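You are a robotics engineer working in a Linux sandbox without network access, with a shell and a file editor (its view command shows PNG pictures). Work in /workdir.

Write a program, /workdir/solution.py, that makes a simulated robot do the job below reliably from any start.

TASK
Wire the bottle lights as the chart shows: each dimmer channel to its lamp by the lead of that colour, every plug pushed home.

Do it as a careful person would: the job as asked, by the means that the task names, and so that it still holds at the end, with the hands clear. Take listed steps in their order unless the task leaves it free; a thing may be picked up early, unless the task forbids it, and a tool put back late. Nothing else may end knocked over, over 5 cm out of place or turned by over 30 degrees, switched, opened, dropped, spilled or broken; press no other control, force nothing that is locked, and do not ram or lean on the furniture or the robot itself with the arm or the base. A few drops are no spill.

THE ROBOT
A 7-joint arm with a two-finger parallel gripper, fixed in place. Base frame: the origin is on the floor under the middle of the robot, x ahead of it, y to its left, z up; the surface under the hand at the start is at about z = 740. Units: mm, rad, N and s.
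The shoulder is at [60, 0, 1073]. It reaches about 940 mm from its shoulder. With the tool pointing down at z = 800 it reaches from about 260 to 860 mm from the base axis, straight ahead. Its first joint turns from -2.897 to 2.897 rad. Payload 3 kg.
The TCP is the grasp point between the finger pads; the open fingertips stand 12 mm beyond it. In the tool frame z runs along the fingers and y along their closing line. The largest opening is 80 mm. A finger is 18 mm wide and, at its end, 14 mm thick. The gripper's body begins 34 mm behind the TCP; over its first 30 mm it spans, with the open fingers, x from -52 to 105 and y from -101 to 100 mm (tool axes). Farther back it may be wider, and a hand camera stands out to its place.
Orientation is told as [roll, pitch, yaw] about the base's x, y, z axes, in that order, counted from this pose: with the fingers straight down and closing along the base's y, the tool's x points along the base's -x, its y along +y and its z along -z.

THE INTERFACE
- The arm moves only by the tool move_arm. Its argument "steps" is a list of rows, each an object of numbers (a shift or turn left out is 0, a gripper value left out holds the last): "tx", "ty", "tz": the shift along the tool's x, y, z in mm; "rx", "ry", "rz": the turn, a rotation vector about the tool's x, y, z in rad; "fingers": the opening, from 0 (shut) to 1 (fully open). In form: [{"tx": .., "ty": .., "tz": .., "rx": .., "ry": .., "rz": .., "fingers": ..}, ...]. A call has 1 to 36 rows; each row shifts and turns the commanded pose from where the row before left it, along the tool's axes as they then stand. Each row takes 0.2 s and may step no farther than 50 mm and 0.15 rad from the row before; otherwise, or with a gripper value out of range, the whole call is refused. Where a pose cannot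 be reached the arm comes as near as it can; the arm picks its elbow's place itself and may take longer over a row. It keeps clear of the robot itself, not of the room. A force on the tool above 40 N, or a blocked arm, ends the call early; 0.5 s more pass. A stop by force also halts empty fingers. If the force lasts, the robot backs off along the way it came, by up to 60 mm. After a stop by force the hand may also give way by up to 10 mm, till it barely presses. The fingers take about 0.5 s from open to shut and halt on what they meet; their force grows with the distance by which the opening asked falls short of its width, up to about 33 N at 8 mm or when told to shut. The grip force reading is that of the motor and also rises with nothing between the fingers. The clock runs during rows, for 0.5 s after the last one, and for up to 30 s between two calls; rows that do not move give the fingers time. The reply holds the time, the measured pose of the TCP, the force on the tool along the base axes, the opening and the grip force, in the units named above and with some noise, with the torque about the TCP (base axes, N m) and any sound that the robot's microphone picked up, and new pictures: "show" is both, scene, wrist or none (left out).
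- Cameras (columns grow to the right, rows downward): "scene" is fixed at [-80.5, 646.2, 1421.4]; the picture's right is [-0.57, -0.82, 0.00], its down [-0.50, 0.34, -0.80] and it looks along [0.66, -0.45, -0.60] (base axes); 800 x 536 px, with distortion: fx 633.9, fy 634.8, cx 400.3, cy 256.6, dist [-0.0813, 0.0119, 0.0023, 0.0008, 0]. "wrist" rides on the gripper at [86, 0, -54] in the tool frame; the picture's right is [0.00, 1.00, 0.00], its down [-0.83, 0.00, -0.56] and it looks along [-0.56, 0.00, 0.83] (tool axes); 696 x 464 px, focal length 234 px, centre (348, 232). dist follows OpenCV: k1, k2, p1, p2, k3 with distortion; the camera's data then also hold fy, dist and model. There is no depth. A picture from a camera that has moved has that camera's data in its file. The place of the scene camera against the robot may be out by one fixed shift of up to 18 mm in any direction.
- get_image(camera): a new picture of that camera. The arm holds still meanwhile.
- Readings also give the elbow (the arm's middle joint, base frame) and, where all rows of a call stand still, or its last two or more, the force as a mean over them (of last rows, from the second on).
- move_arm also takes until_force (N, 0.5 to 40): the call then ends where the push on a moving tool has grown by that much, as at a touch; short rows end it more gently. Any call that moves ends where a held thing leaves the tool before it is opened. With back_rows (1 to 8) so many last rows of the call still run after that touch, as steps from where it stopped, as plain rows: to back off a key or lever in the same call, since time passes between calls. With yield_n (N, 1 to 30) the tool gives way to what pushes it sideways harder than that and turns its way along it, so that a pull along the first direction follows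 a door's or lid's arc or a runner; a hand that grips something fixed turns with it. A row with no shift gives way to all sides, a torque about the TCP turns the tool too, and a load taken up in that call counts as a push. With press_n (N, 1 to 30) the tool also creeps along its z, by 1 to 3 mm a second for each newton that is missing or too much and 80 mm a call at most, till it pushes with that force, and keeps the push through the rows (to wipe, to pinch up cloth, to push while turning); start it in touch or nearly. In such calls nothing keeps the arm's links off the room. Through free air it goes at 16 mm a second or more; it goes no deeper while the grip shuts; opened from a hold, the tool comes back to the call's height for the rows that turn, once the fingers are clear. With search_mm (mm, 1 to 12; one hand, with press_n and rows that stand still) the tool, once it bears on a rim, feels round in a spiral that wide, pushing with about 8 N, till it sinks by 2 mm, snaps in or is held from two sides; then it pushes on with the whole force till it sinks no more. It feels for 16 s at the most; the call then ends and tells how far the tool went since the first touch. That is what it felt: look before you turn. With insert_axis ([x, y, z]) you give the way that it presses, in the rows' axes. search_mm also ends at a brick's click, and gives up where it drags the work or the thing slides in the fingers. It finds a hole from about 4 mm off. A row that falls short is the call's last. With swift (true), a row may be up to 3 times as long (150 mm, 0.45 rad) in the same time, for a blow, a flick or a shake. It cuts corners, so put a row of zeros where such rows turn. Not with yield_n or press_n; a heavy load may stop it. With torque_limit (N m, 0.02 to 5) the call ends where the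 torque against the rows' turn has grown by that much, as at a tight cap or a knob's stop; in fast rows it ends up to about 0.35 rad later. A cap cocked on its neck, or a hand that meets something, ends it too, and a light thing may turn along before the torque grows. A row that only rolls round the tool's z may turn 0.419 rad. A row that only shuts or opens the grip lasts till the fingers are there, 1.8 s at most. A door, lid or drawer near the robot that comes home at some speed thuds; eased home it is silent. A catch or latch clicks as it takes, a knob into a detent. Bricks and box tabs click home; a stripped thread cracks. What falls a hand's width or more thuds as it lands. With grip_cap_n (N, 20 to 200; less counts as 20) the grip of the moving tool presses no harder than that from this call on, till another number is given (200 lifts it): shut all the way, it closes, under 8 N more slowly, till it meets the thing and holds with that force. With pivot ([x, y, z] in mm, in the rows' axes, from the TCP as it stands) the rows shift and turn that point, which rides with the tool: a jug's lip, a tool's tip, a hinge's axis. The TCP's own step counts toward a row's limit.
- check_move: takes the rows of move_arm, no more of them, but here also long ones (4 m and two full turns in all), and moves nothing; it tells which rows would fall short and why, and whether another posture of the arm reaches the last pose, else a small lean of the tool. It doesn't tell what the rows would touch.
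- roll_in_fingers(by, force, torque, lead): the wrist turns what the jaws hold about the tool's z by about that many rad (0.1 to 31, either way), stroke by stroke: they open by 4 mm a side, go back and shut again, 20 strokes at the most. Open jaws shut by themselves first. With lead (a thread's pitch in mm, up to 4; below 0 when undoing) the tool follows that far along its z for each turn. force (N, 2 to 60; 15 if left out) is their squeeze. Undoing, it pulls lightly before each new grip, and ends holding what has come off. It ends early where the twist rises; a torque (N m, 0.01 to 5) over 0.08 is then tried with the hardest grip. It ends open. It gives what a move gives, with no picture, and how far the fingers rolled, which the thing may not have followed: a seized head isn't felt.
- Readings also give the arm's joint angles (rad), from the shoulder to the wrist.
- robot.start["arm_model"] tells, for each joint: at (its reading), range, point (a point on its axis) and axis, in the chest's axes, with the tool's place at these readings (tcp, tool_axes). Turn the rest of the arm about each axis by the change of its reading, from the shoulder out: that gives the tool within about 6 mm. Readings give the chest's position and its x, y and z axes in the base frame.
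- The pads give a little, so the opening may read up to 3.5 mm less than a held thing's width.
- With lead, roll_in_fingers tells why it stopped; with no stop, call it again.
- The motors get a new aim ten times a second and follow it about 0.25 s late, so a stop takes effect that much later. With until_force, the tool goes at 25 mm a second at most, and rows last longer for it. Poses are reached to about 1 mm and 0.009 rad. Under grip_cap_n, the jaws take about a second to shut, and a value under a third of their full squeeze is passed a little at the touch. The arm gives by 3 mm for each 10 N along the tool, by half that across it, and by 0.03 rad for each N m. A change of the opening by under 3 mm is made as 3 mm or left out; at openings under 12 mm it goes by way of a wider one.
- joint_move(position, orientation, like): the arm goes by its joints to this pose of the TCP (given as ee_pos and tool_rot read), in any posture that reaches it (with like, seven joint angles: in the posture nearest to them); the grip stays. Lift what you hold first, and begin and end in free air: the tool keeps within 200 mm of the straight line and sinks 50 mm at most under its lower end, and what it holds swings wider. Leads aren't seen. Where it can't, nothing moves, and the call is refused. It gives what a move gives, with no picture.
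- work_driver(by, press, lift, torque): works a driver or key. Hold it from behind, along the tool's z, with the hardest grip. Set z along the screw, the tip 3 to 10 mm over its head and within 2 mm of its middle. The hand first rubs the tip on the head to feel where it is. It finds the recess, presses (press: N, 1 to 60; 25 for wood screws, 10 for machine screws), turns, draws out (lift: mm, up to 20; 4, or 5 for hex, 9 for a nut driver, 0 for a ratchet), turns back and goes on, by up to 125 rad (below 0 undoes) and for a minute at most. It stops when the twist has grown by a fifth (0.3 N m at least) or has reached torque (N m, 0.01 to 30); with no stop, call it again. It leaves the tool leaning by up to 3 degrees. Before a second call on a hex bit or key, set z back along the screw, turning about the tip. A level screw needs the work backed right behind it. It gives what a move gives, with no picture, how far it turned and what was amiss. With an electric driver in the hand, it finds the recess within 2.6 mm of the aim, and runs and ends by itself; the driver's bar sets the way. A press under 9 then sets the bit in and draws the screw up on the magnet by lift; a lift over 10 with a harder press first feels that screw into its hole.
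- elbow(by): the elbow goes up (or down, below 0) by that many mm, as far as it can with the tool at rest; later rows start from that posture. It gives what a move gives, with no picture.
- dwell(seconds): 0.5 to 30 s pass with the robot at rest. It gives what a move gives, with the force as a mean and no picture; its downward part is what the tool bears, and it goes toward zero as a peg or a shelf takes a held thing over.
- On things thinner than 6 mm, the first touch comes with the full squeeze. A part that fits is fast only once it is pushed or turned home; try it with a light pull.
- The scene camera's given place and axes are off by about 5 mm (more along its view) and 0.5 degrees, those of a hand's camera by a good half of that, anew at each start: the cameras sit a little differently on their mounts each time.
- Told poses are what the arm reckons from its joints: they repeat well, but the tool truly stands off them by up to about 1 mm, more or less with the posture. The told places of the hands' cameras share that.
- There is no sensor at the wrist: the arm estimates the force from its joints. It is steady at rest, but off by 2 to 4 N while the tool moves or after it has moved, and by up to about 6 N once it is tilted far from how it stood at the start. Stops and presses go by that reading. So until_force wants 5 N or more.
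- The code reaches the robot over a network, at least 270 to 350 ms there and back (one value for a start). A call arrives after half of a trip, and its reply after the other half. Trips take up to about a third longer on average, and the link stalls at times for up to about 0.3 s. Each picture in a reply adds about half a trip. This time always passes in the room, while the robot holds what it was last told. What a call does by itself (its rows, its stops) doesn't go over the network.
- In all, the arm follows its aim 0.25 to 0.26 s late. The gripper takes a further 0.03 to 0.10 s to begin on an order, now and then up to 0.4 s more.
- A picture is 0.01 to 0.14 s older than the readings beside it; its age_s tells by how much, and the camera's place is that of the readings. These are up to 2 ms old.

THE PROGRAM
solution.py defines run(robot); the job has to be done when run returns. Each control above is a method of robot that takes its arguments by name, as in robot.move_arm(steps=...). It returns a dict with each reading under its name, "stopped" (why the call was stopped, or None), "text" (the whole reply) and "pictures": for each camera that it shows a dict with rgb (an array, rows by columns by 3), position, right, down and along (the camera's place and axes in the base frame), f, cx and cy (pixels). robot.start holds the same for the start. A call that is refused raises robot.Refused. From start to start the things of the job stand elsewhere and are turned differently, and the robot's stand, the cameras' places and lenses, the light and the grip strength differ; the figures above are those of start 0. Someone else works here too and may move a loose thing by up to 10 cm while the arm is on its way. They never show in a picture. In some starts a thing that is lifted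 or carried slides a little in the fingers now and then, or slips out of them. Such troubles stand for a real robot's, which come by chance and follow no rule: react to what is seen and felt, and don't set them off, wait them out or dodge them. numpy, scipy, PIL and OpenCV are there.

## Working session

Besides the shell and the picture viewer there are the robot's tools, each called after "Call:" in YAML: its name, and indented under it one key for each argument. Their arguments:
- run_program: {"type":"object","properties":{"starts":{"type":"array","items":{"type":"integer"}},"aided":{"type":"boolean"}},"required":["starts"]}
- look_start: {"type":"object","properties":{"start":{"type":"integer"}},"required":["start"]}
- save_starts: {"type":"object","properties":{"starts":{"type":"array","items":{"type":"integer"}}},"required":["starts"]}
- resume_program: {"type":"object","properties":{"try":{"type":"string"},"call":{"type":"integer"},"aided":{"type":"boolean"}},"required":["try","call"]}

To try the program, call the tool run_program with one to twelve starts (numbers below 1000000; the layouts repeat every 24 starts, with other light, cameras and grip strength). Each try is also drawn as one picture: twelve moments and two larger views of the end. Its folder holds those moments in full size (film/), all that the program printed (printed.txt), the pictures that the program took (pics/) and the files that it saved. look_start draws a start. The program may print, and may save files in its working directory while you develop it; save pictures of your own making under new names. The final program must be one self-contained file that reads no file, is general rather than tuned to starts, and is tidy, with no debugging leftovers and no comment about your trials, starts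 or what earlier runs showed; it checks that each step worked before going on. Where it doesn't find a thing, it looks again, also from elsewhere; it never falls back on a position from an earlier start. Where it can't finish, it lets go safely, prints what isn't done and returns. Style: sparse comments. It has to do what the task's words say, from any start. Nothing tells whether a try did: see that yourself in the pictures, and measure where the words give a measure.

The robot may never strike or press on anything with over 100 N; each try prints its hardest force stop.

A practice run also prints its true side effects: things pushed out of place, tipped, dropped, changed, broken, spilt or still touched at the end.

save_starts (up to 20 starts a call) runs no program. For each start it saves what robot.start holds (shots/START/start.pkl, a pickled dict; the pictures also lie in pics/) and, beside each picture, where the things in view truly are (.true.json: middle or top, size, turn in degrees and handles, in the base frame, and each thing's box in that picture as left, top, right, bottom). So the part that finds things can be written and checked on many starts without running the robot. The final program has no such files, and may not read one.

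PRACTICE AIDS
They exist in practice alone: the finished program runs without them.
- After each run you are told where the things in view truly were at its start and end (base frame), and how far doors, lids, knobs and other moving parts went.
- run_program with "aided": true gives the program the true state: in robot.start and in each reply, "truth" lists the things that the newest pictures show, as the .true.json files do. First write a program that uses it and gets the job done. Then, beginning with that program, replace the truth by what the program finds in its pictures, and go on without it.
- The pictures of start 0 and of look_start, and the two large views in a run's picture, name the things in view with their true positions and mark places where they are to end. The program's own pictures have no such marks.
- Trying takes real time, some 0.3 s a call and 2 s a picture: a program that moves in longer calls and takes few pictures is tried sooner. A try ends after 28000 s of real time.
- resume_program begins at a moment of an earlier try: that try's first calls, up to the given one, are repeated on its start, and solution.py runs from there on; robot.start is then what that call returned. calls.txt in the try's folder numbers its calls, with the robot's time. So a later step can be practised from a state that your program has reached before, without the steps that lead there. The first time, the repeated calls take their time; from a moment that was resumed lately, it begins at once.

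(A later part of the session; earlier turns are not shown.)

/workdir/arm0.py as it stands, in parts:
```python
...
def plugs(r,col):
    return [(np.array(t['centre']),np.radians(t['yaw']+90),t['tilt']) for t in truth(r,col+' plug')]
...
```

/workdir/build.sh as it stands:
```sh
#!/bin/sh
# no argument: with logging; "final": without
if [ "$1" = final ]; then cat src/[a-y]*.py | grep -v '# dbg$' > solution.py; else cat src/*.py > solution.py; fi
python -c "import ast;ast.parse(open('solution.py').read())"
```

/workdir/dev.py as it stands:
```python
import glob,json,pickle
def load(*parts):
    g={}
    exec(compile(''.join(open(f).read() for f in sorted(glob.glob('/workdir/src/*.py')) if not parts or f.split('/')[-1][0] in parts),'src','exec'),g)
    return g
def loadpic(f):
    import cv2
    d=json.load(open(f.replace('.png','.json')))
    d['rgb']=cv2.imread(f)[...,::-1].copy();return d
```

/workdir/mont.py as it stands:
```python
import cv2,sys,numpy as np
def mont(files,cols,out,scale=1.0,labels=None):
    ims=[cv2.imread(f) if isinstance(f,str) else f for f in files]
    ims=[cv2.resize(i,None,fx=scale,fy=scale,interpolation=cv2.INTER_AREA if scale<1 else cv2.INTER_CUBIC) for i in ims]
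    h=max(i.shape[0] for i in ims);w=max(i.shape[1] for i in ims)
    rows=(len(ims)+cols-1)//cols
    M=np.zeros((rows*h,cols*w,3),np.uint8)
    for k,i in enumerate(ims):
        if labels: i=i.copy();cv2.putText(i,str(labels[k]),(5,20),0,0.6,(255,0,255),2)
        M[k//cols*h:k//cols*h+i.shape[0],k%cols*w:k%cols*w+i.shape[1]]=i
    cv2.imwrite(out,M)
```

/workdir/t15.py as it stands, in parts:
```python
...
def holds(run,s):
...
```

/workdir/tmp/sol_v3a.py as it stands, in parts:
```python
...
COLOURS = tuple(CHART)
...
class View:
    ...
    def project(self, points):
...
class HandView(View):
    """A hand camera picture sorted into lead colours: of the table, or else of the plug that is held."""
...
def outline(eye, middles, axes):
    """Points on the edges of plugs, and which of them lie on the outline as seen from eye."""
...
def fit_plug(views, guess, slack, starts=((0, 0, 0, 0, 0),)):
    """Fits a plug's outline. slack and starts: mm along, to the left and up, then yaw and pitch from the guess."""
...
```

```bash
cd /workdir && cat src/b_boxes.py src/z_dbg.py; cat brief.sh show.py ev.py t15.py; ls runs | tr '\n' ' '
```

```text
class Box:
    """The dimmer or a lamp box. middle lies on its socket face, and ahead points into that face."""

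    def __init__(self, index, middle, yaw):
        self.names, self.width = LABELS[index], BOX_WIDTHS[index]
        count = len(self.names)
        self.offsets = ((count - 1) / 2 - np.arange(count)) * BOX_PITCHES[index]
        self.put(middle, yaw)

    def put(self, middle, yaw):
        self.middle, self.yaw = np.array([middle[0], middle[1], SOCKET_Z]), float(yaw)
        self.ahead, self.left = heading(yaw), heading(yaw + np.pi / 2)

    def sockets(self):
        return self.middle + self.offsets[:, None] * self.left

    def socket(self, name):
        return self.sockets()[self.names.index(name)]

    def distance(self, points):
        """How far points lie outside the box; below zero inside it."""
        d = points - self.middle
        out = np.stack([np.abs(d @ self.ahead - BOX_DEPTH / 2) - BOX_DEPTH / 2,
                        np.abs(d @ self.left) - self.width / 2, points[..., 2] - BOX_TOP], -1)
        return np.linalg.norm(np.maximum(out, 0), axis=-1) + np.minimum(out.max(-1), 0)


def find_discs(view):
    """Middles of the white lamp discs in a view."""
    step = 2.5
    points = grid(np.array([200.0, 0.0, BOX_TOP + 1]), np.eye(3)[0], np.eye(3)[1], 950, 1100, step)
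    top = view.sample(view.rgb.min(2).astype(np.float32), points)
    top[view.depth(points) < 50] = 0
    v, u = np.mgrid[-18:19, -18:19] * step
    r = np.hypot(u, v)
    template = np.clip((DISC_R + 1 - r) / step + 0.5, 0, 1).astype(np.float32)
    inside = (r < DISC_R + 8).astype(np.float32)
    template = (template - (template * inside).sum() / inside.sum()) * inside
    mean = cv2.filter2D(top, -1, inside / inside.sum())
    spread = np.sqrt(np.maximum(cv2.filter2D(top * top, -1, inside / inside.sum()) - mean ** 2, 400))
    score = cv2.filter2D(top, -1, template) / (spread * np.linalg.norm(template) * np.sqrt(inside.sum()))
    return list(points[(score > 0.6) & (score == ndimage.maximum_filter(score, 15))][:, :2])


def fit_row(discs):
    """The three boxes, from the lamp discs at both ends of the row; None if too few match."""
    discs = np.array(discs).reshape(-1, 2)
    along = np.array([side * BOX_SPACING + k * BOX_PITCHES[0] for side in (-1, 1) for k in (-1, 0, 1)])
    best, best_score = None, 3.3
    for a, b in itertools.combinations(discs, 2):
        for i, j in itertools.product(range(3), range(3, 6)):
            if abs(np.linalg.norm(b - a) - along[j] + along[i]) > 25:
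                continue
            way = unit(b - a)
            middle = (a + b - (along[i] + along[j]) * way) / 2
            miss = np.linalg.norm(middle + along[:, None, None] * way - discs, axis=2).min(1)
            fit = np.maximum(1 - (miss / 25) ** 2, 0)
            if fit.sum() > best_score and (fit[[0, 3]].max() > 0.5 and fit[[2, 5]].max() > 0.5):
                best, best_score = (middle, way), fit.sum()
    if best is None:
        return None
    middle, way = best
    ahead = np.array([way[1], -way[0]])
    ahead *= np.sign(ahead @ middle)
    face, left = middle - ahead * BOX_DEPTH / 2, np.array([-ahead[1], ahead[0]])
    return [Box(i, face + (1 - i) * BOX_SPACING * left, yaw_of(ahead)) for i in range(3)]


def ring_template(step, scale=1.0):
    count = int(round(11.5 * scale / step))
    r = np.hypot(*np.mgrid[-count:count + 1, -count:count + 1]) * step / scale
    ring = np.clip((9.15 - r) / 1.2 + 0.5, 0, 1) - 0.75 * np.clip((5.4 - r) / 1.2 + 0.5, 0, 1)
    return (ring - 0.25 * np.clip((3.0 - r) / 1.2 + 0.5, 0, 1)).astype(np.float32)


def find_ring(view, box, socket, reach):
    """The pixel of an empty socket's ring within reach (mm) of where it is expected, or None."""
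    step = 0.4
    sight = socket - view.place
    if not 40 < np.linalg.norm(sight) < 400 or unit(sight) @ box.ahead < 0.35 or view.depth(socket) < 30:
        return None
    points = grid(socket, -box.left, -UP, 11.5 + reach, 11.5 + reach, step)
    patch = view.sample(view.gray, points, how=cv2.INTER_CUBIC)
    score = cv2.matchTemplate(patch, ring_template(step), cv2.TM_CCOEFF_NORMED)
    v, u = np.unravel_index(score.argmax(), score.shape)
    if score[v, u] < 0.78 or not (0 < v < len(score) - 1 and 0 < u < len(score) - 1):
        return None
    offset = np.array([u, v]) - (len(score) - 1) / 2
    for k, (a, b, c) in enumerate((score[v, u - 1:u + 2], score[v - 1:v + 2, u])):
        offset[k] += (a - c) / (2 * (a - 2 * b + c))
    return view.project(socket - step * (offset[0] * box.left + offset[1] * UP))


def find_rings(views, box, reach):
    """(view, socket number, pixel) for each ring of a box that the views show."""
    found = [(view, k, find_ring(view, box, socket, reach))
             for view in views for k, socket in enumerate(box.sockets())]
    return [ring for ring in found if ring[2] is not None]


def calibrate(views, boxes):
    """Fits the hand camera's mount and the boxes' places to the socket rings. Returns the mount."""
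    mount = np.zeros(6)
    for reach in (14.0, 5.0, 3.0):
        rings = [find_rings(views, box, reach) for box in boxes]
        if sum(map(len, rings)) < 20:
            return None
        first = np.concatenate([[*box.middle[:2], box.yaw] for box in boxes])

        def misses(x):
            for view in views:
                view.set_mount(x[:6])
            for box, (bx, by, yaw) in zip(boxes, x[6:].reshape(3, 3)):
                box.put((bx, by), yaw)
            seen = [view.project(box.sockets()[k]) - pixel
                    for box, found in zip(boxes, rings) for view, k, pixel in found]
            return np.concatenate(seen + [x[:3] / 8, x[3:6] / 0.015, (x[6:] - first) / np.tile([50, 50, 0.2], 3)])

        fit = least_squares(misses, np.concatenate([mount, first]), loss='soft_l1', f_scale=0.5, x_scale='jac')
        mount, miss = fit.x[:6], np.median(np.abs(misses(fit.x)))
    return mount if miss < 1 and min(map(len, rings)) >= 3 else None


def refit_box(views, box, name):
    """Corrects a box's place from its rings; False unless the named socket's ring is among them."""
    for reach in (14.0, 3.0):
        rings = find_rings(views, box, reach)
        if not any(box.names[k] == name for _, k, _ in rings):
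            return False
        first = np.array([*box.middle[:2], box.yaw])

        def misses(x):
            box.put(x[:2], x[2])
            return np.concatenate([view.project(box.sockets()[k]) - pixel for view, k, pixel in rings]
                                  + [(x - first) / [50, 50, 0.1]])

        miss = np.abs(misses(least_squares(misses, first, loss='soft_l1', f_scale=0.5, x_scale='jac').x))
    log('rings', len(rings), miss.max())  # dbg
    return np.median(miss[:-3]) < 1


def looks_empty(views, box, name):
    return any(find_ring(view, box, box.socket(name), 8.0) is not None for view in views)


def seek_box(views, box, empty, boxes):
    """Follows a box that was moved: finds the place nearby where the rings of its empty sockets show best."""
    template, offsets = ring_template(1.0), box.offsets[np.isin(box.names, empty)]
    shifts = np.arange(-110, 111, 2.0)
    ahead, left, twist = (a.reshape(-1, 1) for a in np.meshgrid(shifts, shifts, np.arange(-3, 4) * 0.025))
    at = [(ahead - offsets * np.sin(twist) + 130) / 2, left + offsets * np.cos(twist) + 210]
    found = [(0.1 * len(empty), box.middle, box.yaw)]
    for yaw in box.yaw + np.arange(-3, 4) * 0.15:
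        forward, sideways = heading(yaw), heading(yaw + np.pi / 2)
        plan = grid(box.middle, sideways, forward, 210, 130, 1.0)[::2]
        rings = np.zeros(plan.shape[:2])
        for view, (k, line) in itertools.product(views, enumerate(plan)):
            patch = view.sample(view.gray, grid(line[210], sideways, -UP, 222, 13, 1.0))
            rings[k] += np.maximum(cv2.matchTemplate(patch, template, cv2.TM_CCOEFF_NORMED).max(0) - 0.65, 0)
        rings[np.any([other.distance(plan) < 12 for other in boxes if other is not box], axis=0)] = 0
        score = np.minimum(ndimage.map_coordinates(rings, at, order=1), 0.4).sum(1, keepdims=True)
        score -= 0.0005 * np.hypot(ahead, left) + 0.15 * np.abs(yaw + twist - box.yaw)
        k = score.argmax()
        found.append((score[k, 0], box.middle + ahead[k] * forward + left[k] * sideways, yaw + twist[k, 0]))
    box.put(*max(found, key=lambda option: option[0])[1:])


import pickle
JOB = []
PICS = [0]


def fmt(x):
    if isinstance(x, (float, np.floating)): return '%.2f' % x
    if isinstance(x, (tuple, list, np.ndarray)): return '[' + ' '.join(fmt(v) for v in x) + ']'
    if isinstance(x, dict): return ' '.join(k + ':' + fmt(v) for k, v in x.items())
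    return str(x)


def log(*a):
    if JOB:
        with open('log.txt', 'a') as f: f.write('%.0f #%d ' % (JOB[-1].arm.reply['time_s'], PICS[0]) + ' '.join(fmt(x) for x in a) + '\n')


def save(name, x):
    pickle.dump(x, open(name + '.pkl', 'wb'))


def shot(job):
    job.robot.get_image(camera='scene')


STOP_AT = [1e9]


def jlog(arm):
    r = arm.reply
    with open('joints.txt', 'a') as f: f.write('%.0f #%d %s %s %s\n' % (r['time_s'], PICS[0], fmt(r['joint angles']), fmt(r['ee_pos']), fmt(arm.angles(*arm.measured()))))
    if r['time_s'] > STOP_AT[0]: raise SystemExit
#!/bin/sh
# brief.sh RUN START [from [to]]
awk -v a=${3:-0} -v b=${4:-99999} '$1>=a && $1<=b' runs/$1_start$2/log.txt | grep -v -E ' (rings|aim|pull|gripped|lay) ' | grep -v -E ' arm .*(\[\]|heard: snap\])$' | sed -E 's/ snap ([A-Z0-9]+) .* (\S+ end \S+).*/ snap \1 \2/; s/; the commanded.*//; s/ hold (\w+ \S+) \[[^]]*\]/ hold \1/' | cut -c1-${W:-200}
import sys,glob,cv2
from mont import mont
# usage: show.py cols scale x0,y0,x1,y1 run:start:k ...   (k = wrist picture index; sK = K-th scene picture)
cols,scale=int(sys.argv[1]),float(sys.argv[2]);c=[int(x) for x in sys.argv[3].split(',')]
ims=[];labs=[]
for a in sys.argv[4:]:
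    r,s,ks=a.split(':')
    for k in ks.split(','):
        if k[0]=='s': f=sorted(glob.glob('runs/%03d_start%s/pics/*scene.png'%(int(r),s)))[int(k[1:])]
        else: f=sorted(glob.glob('runs/%03d_start%s/pics/*wrist.png'%(int(r),s)))[int(k)]
        ims.append(cv2.imread(f)[c[1]:c[3],c[0]:c[2]]);labs.append(s+':'+k)
mont(ims,cols,'tmp/m.png',scale,labs)
from t7 import *
import re
globals().update(load())
np.set_printoptions(precision=1)
def job(run,s):
    d='runs/%03d_start%d'%(run,s)
    m,gains,bs=pickle.load(open(d+'/cal.pkl','rb'));boxes=[Box(i,*b) for i,b in enumerate(bs)]
    class R: start=pickle.load(open('shots/%d/start.pkl'%(s%24),'rb'))
    J=Job(R);J.mount,J.gains,J.boxes,J.row=m,gains,boxes,Box(1,*bs[1])
    J.F=sorted(glob.glob(d+'/pics/*wrist.png'));J.L=open(d+'/log.txt').read().splitlines()
    J.views=lambda ks:[HandView(fake(J.F[k]),m,gains,J.row) for k in ks]
    return J
def plugged_at(J,i):
    J.plugged={c:[] for c in COLOURS}
    for l in J.L[:i]:
        t=l.split()
        if t[2]=='snap':
            c=[c for c in COLOURS if t[3] in CHART[c]][0];J.plugged[c].append(t[3])
from t7 import *
globals().update(load())
import re
def holds(run,s):
    d='runs/%03d_start%d'%(run,s)
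    m,gains,bs=pickle.load(open(d+'/cal.pkl','rb'));boxes=[Box(i,*b) for i,b in enumerate(bs)]
    F=sorted(glob.glob(d+'/pics/*wrist.png'))
    for l in open(d+'/log.txt'):
        r=re.match(r'\d+ #(\d+) hold (\w+) (\S+) \[(.*?)\] shift \[(.*?)\] pitch (\S+) (\S+)',l)
        if r:
            k=int(r[1]);mid=np.array(r[4].split(),float)-np.array(r[5].split(),float)
            rep=fake(F[k]);place,axes=pose_of(rep);yaw=yaw_of(-axes[:,0]);p=np.radians(float(r[7]))
            yield k,rep,m,gains,boxes,Plug(r[2],place+axes@mid,heading(yaw)*np.cos(p)+UP*np.sin(p)),l
if __name__=='__main__':
  ims=[]
  for s in (24,29,32,25,28):
    for k,rep,m,gains,boxes,g,l in holds(11,s):
        if g.colour!='white' or (s==24 and k>36) or (s==29 and k not in(77,104)): continue
        v=HandView(rep,m,gains,boxes[1],g)
        im=v.rgb[250:400,290:410,::-1].copy();mk=(v.labels[250:400,290:410]==3)
        im=cv2.resize(im,None,fx=2.5,fy=2.5);mk=cv2.resize(mk.astype(np.uint8),None,fx=2.5,fy=2.5,interpolation=0)
        c,_=cv2.findContours(mk,cv2.RETR_LIST,cv2.CHAIN_APPROX_NONE);cv2.drawContours(im,c,-1,(255,0,255),1)
        ims.append(im);print(s,l[:110].strip(), v.gray[295:360:4,347].astype(int))
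  mont(ims[:10],5,'tmp/m.png')
002_start1 004_start0 005_start0 006_start0 007_start0 009_start0 009_start11 009_start14 009_start15 009_start17 009_start19 009_start20 009_start21 009_start22 009_start3 009_start4 009_start6 010_start0 011_start24 011_start25 011_start26 011_start27 011_start28 011_start29 011_start30 011_start31 011_start32 011_start33 011_start34 011_start35 012_start36 012_start37 012_start38 012_start39 012_start40 012_start41 012_start42 012_start43 012_start44 012_start45 012_start46 012_start47 013_start42 014_start41 
```

```bash
cd /workdir && sh build.sh && ./brief.sh 012 36 | grep -n -E 'yellow|nosnap|SETB' | tail -22 | cut -c1-220; python show.py 4 2 230,200,470,420 12:36:142,143,146,149 12:46:103,104,107,110
```

```text
108:1219 #166 hold yellow 0.90 shift [1.35 0.40 4.39] pitch -25.75 0.07 gap 13.60
109:1236 #166 nosnap VODKA -1.5:-1 0.1:-0 1.3:0 3.0:1 3.2:4 3.3:10 3.6:13 5.0:14 6.0:16 7.9:13 9.5:13 11.3:14 11.4:16 14.0:14
111:1253 #169 hold yellow 0.90 shift [-1.92 -0.14 -3.26] pitch 27.25 -0.14 gap 13.60
112:1267 #169 nosnap VODKA -1.6:1 0.3:0 1.2:1 1.6:6 2.6:6 4.1:4 4.3:11 5.9:11 7.3:11 8.2:12 10.5:11
114:1278 #171 SETBACK yellow the box must not be pushed any farther
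116:1306 #175 survey yellow:[[-173 191 747 -28 0.82] [-175 317 749 10 0.80]] 4
117:1306 #175 move yellow VODKA 6.24 False
118:1318 #178 grasp yellow [-174.64 316.57] 750.34 pitch 13.60 match 0.96 0.97 cost 4.79 gap 28 [0.00 0.33 0.00]
120:1340 #180 SETBACK yellow the box must not be pushed any farther
121:1371 #185 survey yellow:[[-191 335 749 16 0.88] [-179 203 747 -26 0.85]] 5
122:1371 #185 move yellow VODKA 4.67 False
123:1382 #188 grasp yellow [-190.85 335.28] 749.94 pitch 12.80 match 0.96 0.97 cost 4.36 gap 28 [-0.00 0.33 0.00]
125:1405 #190 SETBACK yellow the box must not be pushed any farther
126:1432 #194 survey yellow:[[-155 301 750 0 0.84] [-176 202 747 -31 0.81]] 4
127:1432 #194 move yellow VODKA 4.07 False
128:1441 #197 grasp yellow [-154.96 300.00] 750.19 pitch 14.86 match 0.96 0.98 cost 5.47 gap 28 [0.00 0.33 0.00]
130:1463 #199 SETBACK yellow the box must not be pushed any farther
131:1493 #204 survey yellow:[[-176 205 747 -31 0.86] [-169 327 750 7 0.85]] 5
132:1493 #204 move yellow VODKA 5.34 False
133:1503 #207 grasp yellow [-168.44 326.73] 750.29 pitch 13.22 match 0.96 0.98 cost 4.59 gap 28 [-0.00 0.33 0.00]
135:1525 #209 SETBACK yellow the box must not be pushed any farther
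137:1554 #213 survey yellow:[[-178 207 748 -25 0.84] [-176 318 750 11 0.84]] 4
```

View /workdir/tmp/m.png

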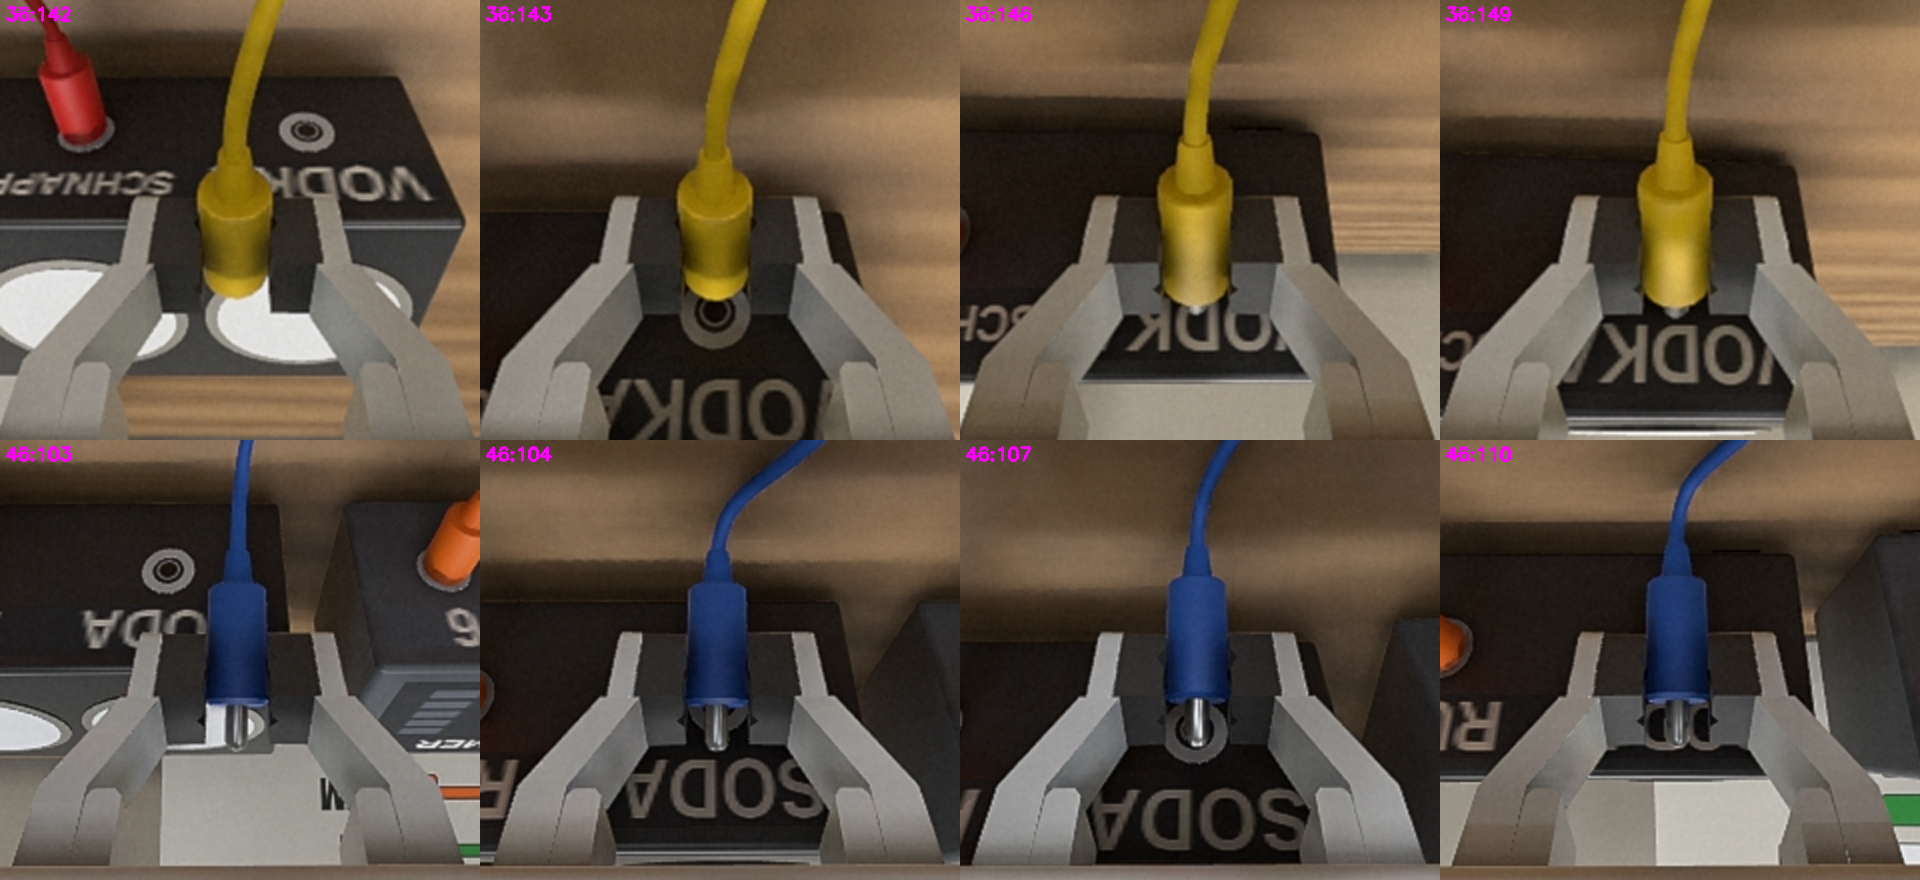

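```bash
cd /workdir && awk '{k=substr($2,2)+0} k>=134 && k<=152' runs/012_start36/log.txt | grep -v -E ' (rings|arm) ' | cut -c1-230; echo; awk '{k=substr($2,2)+0} k>=96 && k<=114' runs/012_start46/log.txt | grep -v -E ' (rings) ' | cut -c1-230
```

```text
989 #137 survey yellow:[[-150 316 750 10 0.87] [-170 174 748 -35 0.79]] 4
989 #137 move yellow VODKA 5.31 False
1000 #140 grasp yellow [-149.69 315.04] 750.75 pitch 17.07 match 0.96 0.97 cost 6.68 gap 28 [-0.00 0.33 0.00]
1007 #140 gripped 13.80 [-0.87 0.38 -0.15] [0.70 -0.10 2.20]
1020 #142 box VODKA [-0.15 0.35] -0.16
1024 #143 hold yellow 0.89 [-0.05 0.51 12.02] shift [0.88 0.51 3.95] pitch -26.89 -0.14 gap 13.80
1027 #143 aim VODKA [-0.00 0.49 0.00] 571.03 [0.36 -0.07 -0.49]
1041 #143 nosnap VODKA -1.6:1 -0.1:-1 1.4:-1 2.7:1 3.3:2 3.3:5 3.3:13 3.3:16 5.1:18 6.5:15 7.4:16 9.0:20 10.7:16 11.8:16
1054 #145 box VODKA [6.41 2.51] -0.27
1058 #146 hold yellow 0.91 [-0.39 0.58 11.48] shift [-0.34 0.08 -0.54] pitch 11.26 -0.08 gap 13.80
1060 #146 aim VODKA [-0.00 0.29 0.00] 602.08 [0.01 0.55 -0.38]
1074 #146 nosnap VODKA -1.9:0 -0.0:2 1.4:2 3.0:0 3.0:5 3.0:8 3.0:15 3.0:18 5.0:20 7.4:15 8.6:17 10.1:16 12.1:16
1085 #148 box VODKA [8.53 2.69] -0.40
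1089 #149 hold yellow 0.89 [-1.76 0.47 8.48] shift [-1.37 -0.11 -3.00] pitch 28.64 -0.20 gap 13.90
1089 #149 SETBACK yellow the plug sits too crooked in the fingers to reach its socket

704 #98 survey blue:[[-60 30 747 0 0.86] [-60 96 747 0 0.64]] green:[[-69 377 747 14 0.88] [-57 312 747 11 0.79]] 4
704 #98 move blue SODA 19.00 True
712 #101 grasp blue [-59.97 29.73] 747.05 pitch 0.18 match 0.97 0.99 cost 3.00 gap 21 [0.00 0.25 0.00]
719 #101 gripped 13.50 [1.84 0.49 0.00] [0.50 1.30 0.30]
726 #101 arm [564.52 247.02 900.00] [574.30 252.10 883.50] [2.10 1.90 -4.70] 13.70 [stopped in row 3: the force on the tool changed by as much as was asked; the commanded pose now lies on the row's line, as far along as the tool g
728 #101 held back [0.70 1.50 -3.40] 13.50
741 #101 lay -200.00 29.24 -90.00
764 #103 box SODA [0.06 0.19] 0.19
767 #104 hold blue 0.68 [1.83 0.42 12.94] shift [0.69 0.42 3.98] pitch 16.09 0.12 gap 13.70
770 #104 aim SODA [0.00 -0.03 0.00] 616.07 [0.04 -0.25 0.71]
787 #104 nosnap SODA -2.1:-0 -0.5:-1 1.4:-0 2.2:-0 4.2:0 4.1:4 4.4:10 4.4:15 4.4:20 5.6:20 7.7:18 9.2:17 10.5:18 11.9:19 12.8:22 14.9:21
798 #106 box SODA [7.44 2.27] -2.25
801 #107 hold blue 0.82 [2.30 0.52 19.83] shift [0.47 0.10 6.89] pitch -28.91 -0.01 gap 13.80
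804 #107 aim SODA [0.00 0.48 0.00] 538.80 [-0.63 -0.10 0.44]
824 #107 nosnap SODA -1.9:1 -0.1:1 1.3:0 2.1:-0 3.7:-1 5.4:-0 6.7:0 8.1:1 10.3:1 10.9:1 13.2:1 13.9:1 14.4:7 14.4:11 14.4:15 14.4:18 17.4:14 18.7:13
837 #109 box SODA [3.96 0.84] -3.42
840 #110 hold blue 0.82 [2.41 0.54 21.27] shift [0.12 0.02 1.44] pitch -3.03 0.37 gap 13.80
843 #110 aim SODA [0.00 0.54 0.00] 534.82 [-0.19 -0.20 0.20]
861 #110 nosnap SODA -2.0:-0 -1.0:0 1.7:-0 2.9:-0 4.1:-1 5.8:-1 7.5:-2 8.5:-1 10.4:-0 11.8:-1 13.4:-1 14.4:-1 15.3:3 16.5:4 16.6:10 17.2:12 19.0:11
874 #112 arm [720.65 123.12 819.00] [719.50 121.30 816.80] [0.60 -0.30 0.20] 13.80 []
874 #112 box SODA [2.66 0.71] -4.23
877 #113 hold blue 0.86 [2.68 0.28 22.63] shift [0.26 -0.26 1.36] pitch -1.72 0.06 gap 13.80
880 #113 aim SODA [0.00 0.55 0.00] 533.69 [-0.69 0.49 -0.45]
898 #113 nosnap SODA -1.7:-0 -0.5:1 1.3:1 3.2:2 3.9:2 6.0:2 7.1:2 9.0:3 10.6:3 12.2:3 13.5:3 14.9:3 16.6:2 17.0:4 17.1:12 17.4:14 19.3:13
```

```bash
cd /workdir && cat t7.py | head -40; cat > t26.py <<'EOF'
from t15 import *
import sys
def draw(v,plugs,box=(278,240,418,390),sc=3):
    x0,y0,x1,y1=box
    im=cv2.resize(v.rgb[y0:y1,x0:x1,::-1].copy(),None,fx=sc,fy=sc,interpolation=cv2.INTER_CUBIC)
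    mk=cv2.resize((v.labels[y0:y1,x0:x1]==COLOURS.index(plugs[0].colour)).astype(np.uint8),None,fx=sc,fy=sc,interpolation=0)
    c,_=cv2.findContours(mk,cv2.RETR_LIST,cv2.CHAIN_APPROX_NONE);cv2.drawContours(im,c,-1,(255,255,255),1)
    for p,col in zip(plugs,((255,0,255),(0,255,0),(255,255,0))):
        pts,free=outline(v.place,p.middle[None],p.axis[None])
        q=(v.project(np.vstack([pts[0][free[0]],p.middle+22.5*p.axis]))+0.5-[x0,y0])*sc
        for u in q: cv2.circle(im,tuple(int(a) for a in u),2,col,-1)
    return im
if __name__=='__main__':
  ims=[];labs=[]
  for s,ks in ((36,(27,143,146,149)),(46,(104,107))):
    H=list(holds(12,s))
    for i,(k,rep,m,gains,boxes,g,l) in enumerate(H):
        if k not in ks and i: continue
        v=HandView(rep,m,gains,boxes[1],g)
        starts = [(along, 0, up, 0, pitch) for along in (0, -5, 5) for up in (-4, 0, 4) for pitch in (-0.3, 0, 0.3)]
        p=fit_plug([v], g, (1.5, 0.7, 3, 0.03, 0.3), starts)
        ims.append(draw(v,[g,p]));labs.append('%d:%d'%(s,k));print(l[:120].strip())
  mont(ims[:8],4,'tmp/m.png',1,labs)
EOF
python t26.py
```

```text
from dev import *
from mont import mont
import time,sys
globals().update(load('a','b','c'))
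np.set_printoptions(suppress=True,linewidth=200,precision=1)
cal=pickle.load(open('tmp/cal.pkl','rb'))
def fake(f):
    p=loadpic(f);C=np.array([p['right'],p['down'],p['along']]).T
    T=np.array([[0,1,0],[-.8267,0,-.5626],[-.5626,0,.8267]]).T
    A=Rotation.from_matrix(C@T.T).as_matrix()
    return {'pictures':{'wrist':p},'ee_pos':np.array(p['position'])-A@[86,0,-54],'tool_rot':Rotation.from_matrix(A@TOOL_DOWN).as_euler('xyz')}
PAL=np.array([[0,0,255],[0,255,255],[255,80,0],[255,255,255],[0,200,0],[0,128,255],[0,0,0]],np.uint8)
if __name__=='__main__':
  ims=[]
  for d in sorted(glob.glob('runs/009_*')):
    m,bs=cal[d];boxes=[Box(i,*b) for i,b in enumerate(bs)];b=boxes[1]
    F=sorted(glob.glob(d+'/pics/*wrist.png'))
    gains=white_balance(View(loadpic(F[1]),m),b)
    t=time.time()
    V=[HandView(fake(f),m,gains) for f in [F[1]]+F[8:12]]
    T=json.load(open(d+'/truth.json'));T=T['things'] if isinstance(T,dict) else T
    s=''
    for c in COLOURS:
      for VV in (V[:1],V[1:]):
        P=find_plugs(VV,c,boxes)
        s+='\n  %s %d'%(c,len(P)) if len(VV)==1 else '   |  %d'%len(P)
        for p in P:
            tt=[t_ for t_ in T if t_['name']==c+' plug' and np.linalg.norm(p.middle-t_['centre'])<15]
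            s+=' m%.2f'%p.match
            if tt: 
                e=p.middle-tt[0]['centre'];s+=' %s %+.0f'%(np.array([e@p.axis,e@heading(p.yaw+1.57),e[2]]),(np.degrees(p.yaw)-tt[0]['yaw'])%180-90)
            if abs(wrap(p.yaw-b.yaw))>1: s+=' FLIP'
    print(d,round(time.time()-t,1),s if len(ims)<4 else [l for l in s.split('\n') if l.count('m0.')<4 or 'FLIP' in l or 'm0.6' in l])
    ims.append(PAL[V[0].labels][:300]);ims.append(PAL[V[3].labels][:300])
  mont(ims[:12],2,'tmp/m.png')
93 #17 hold red 0.93 [-1.22 0.07 8.36] shift [-0.46 0.07 -0.31] pitch -0.40 0.08 gap 13.60
1024 #143 hold yellow 0.89 [-0.05 0.51 12.02] shift [0.88 0.51 3.95] pitch -26.89 -0.14 gap 13.80
1058 #146 hold yellow 0.91 [-0.39 0.58 11.48] shift [-0.34 0.08 -0.54] pitch 11.26 -0.08 gap 13.80
1089 #149 hold yellow 0.89 [-1.76 0.47 8.48] shift [-1.37 -0.11 -3.00] pitch 28.64 -0.20 gap 13.90
60 #17 hold yellow 0.95 [-0.82 0.53 9.56] shift [-0.27 0.53 0.62] pitch -0.02 0.22 gap 13.50
767 #104 hold blue 0.68 [1.83 0.42 12.94] shift [0.69 0.42 3.98] pitch 16.09 0.12 gap 13.70
801 #107 hold blue 0.82 [2.30 0.52 19.83] shift [0.47 0.10 6.89] pitch -28.91 -0.01 gap 13.80
```

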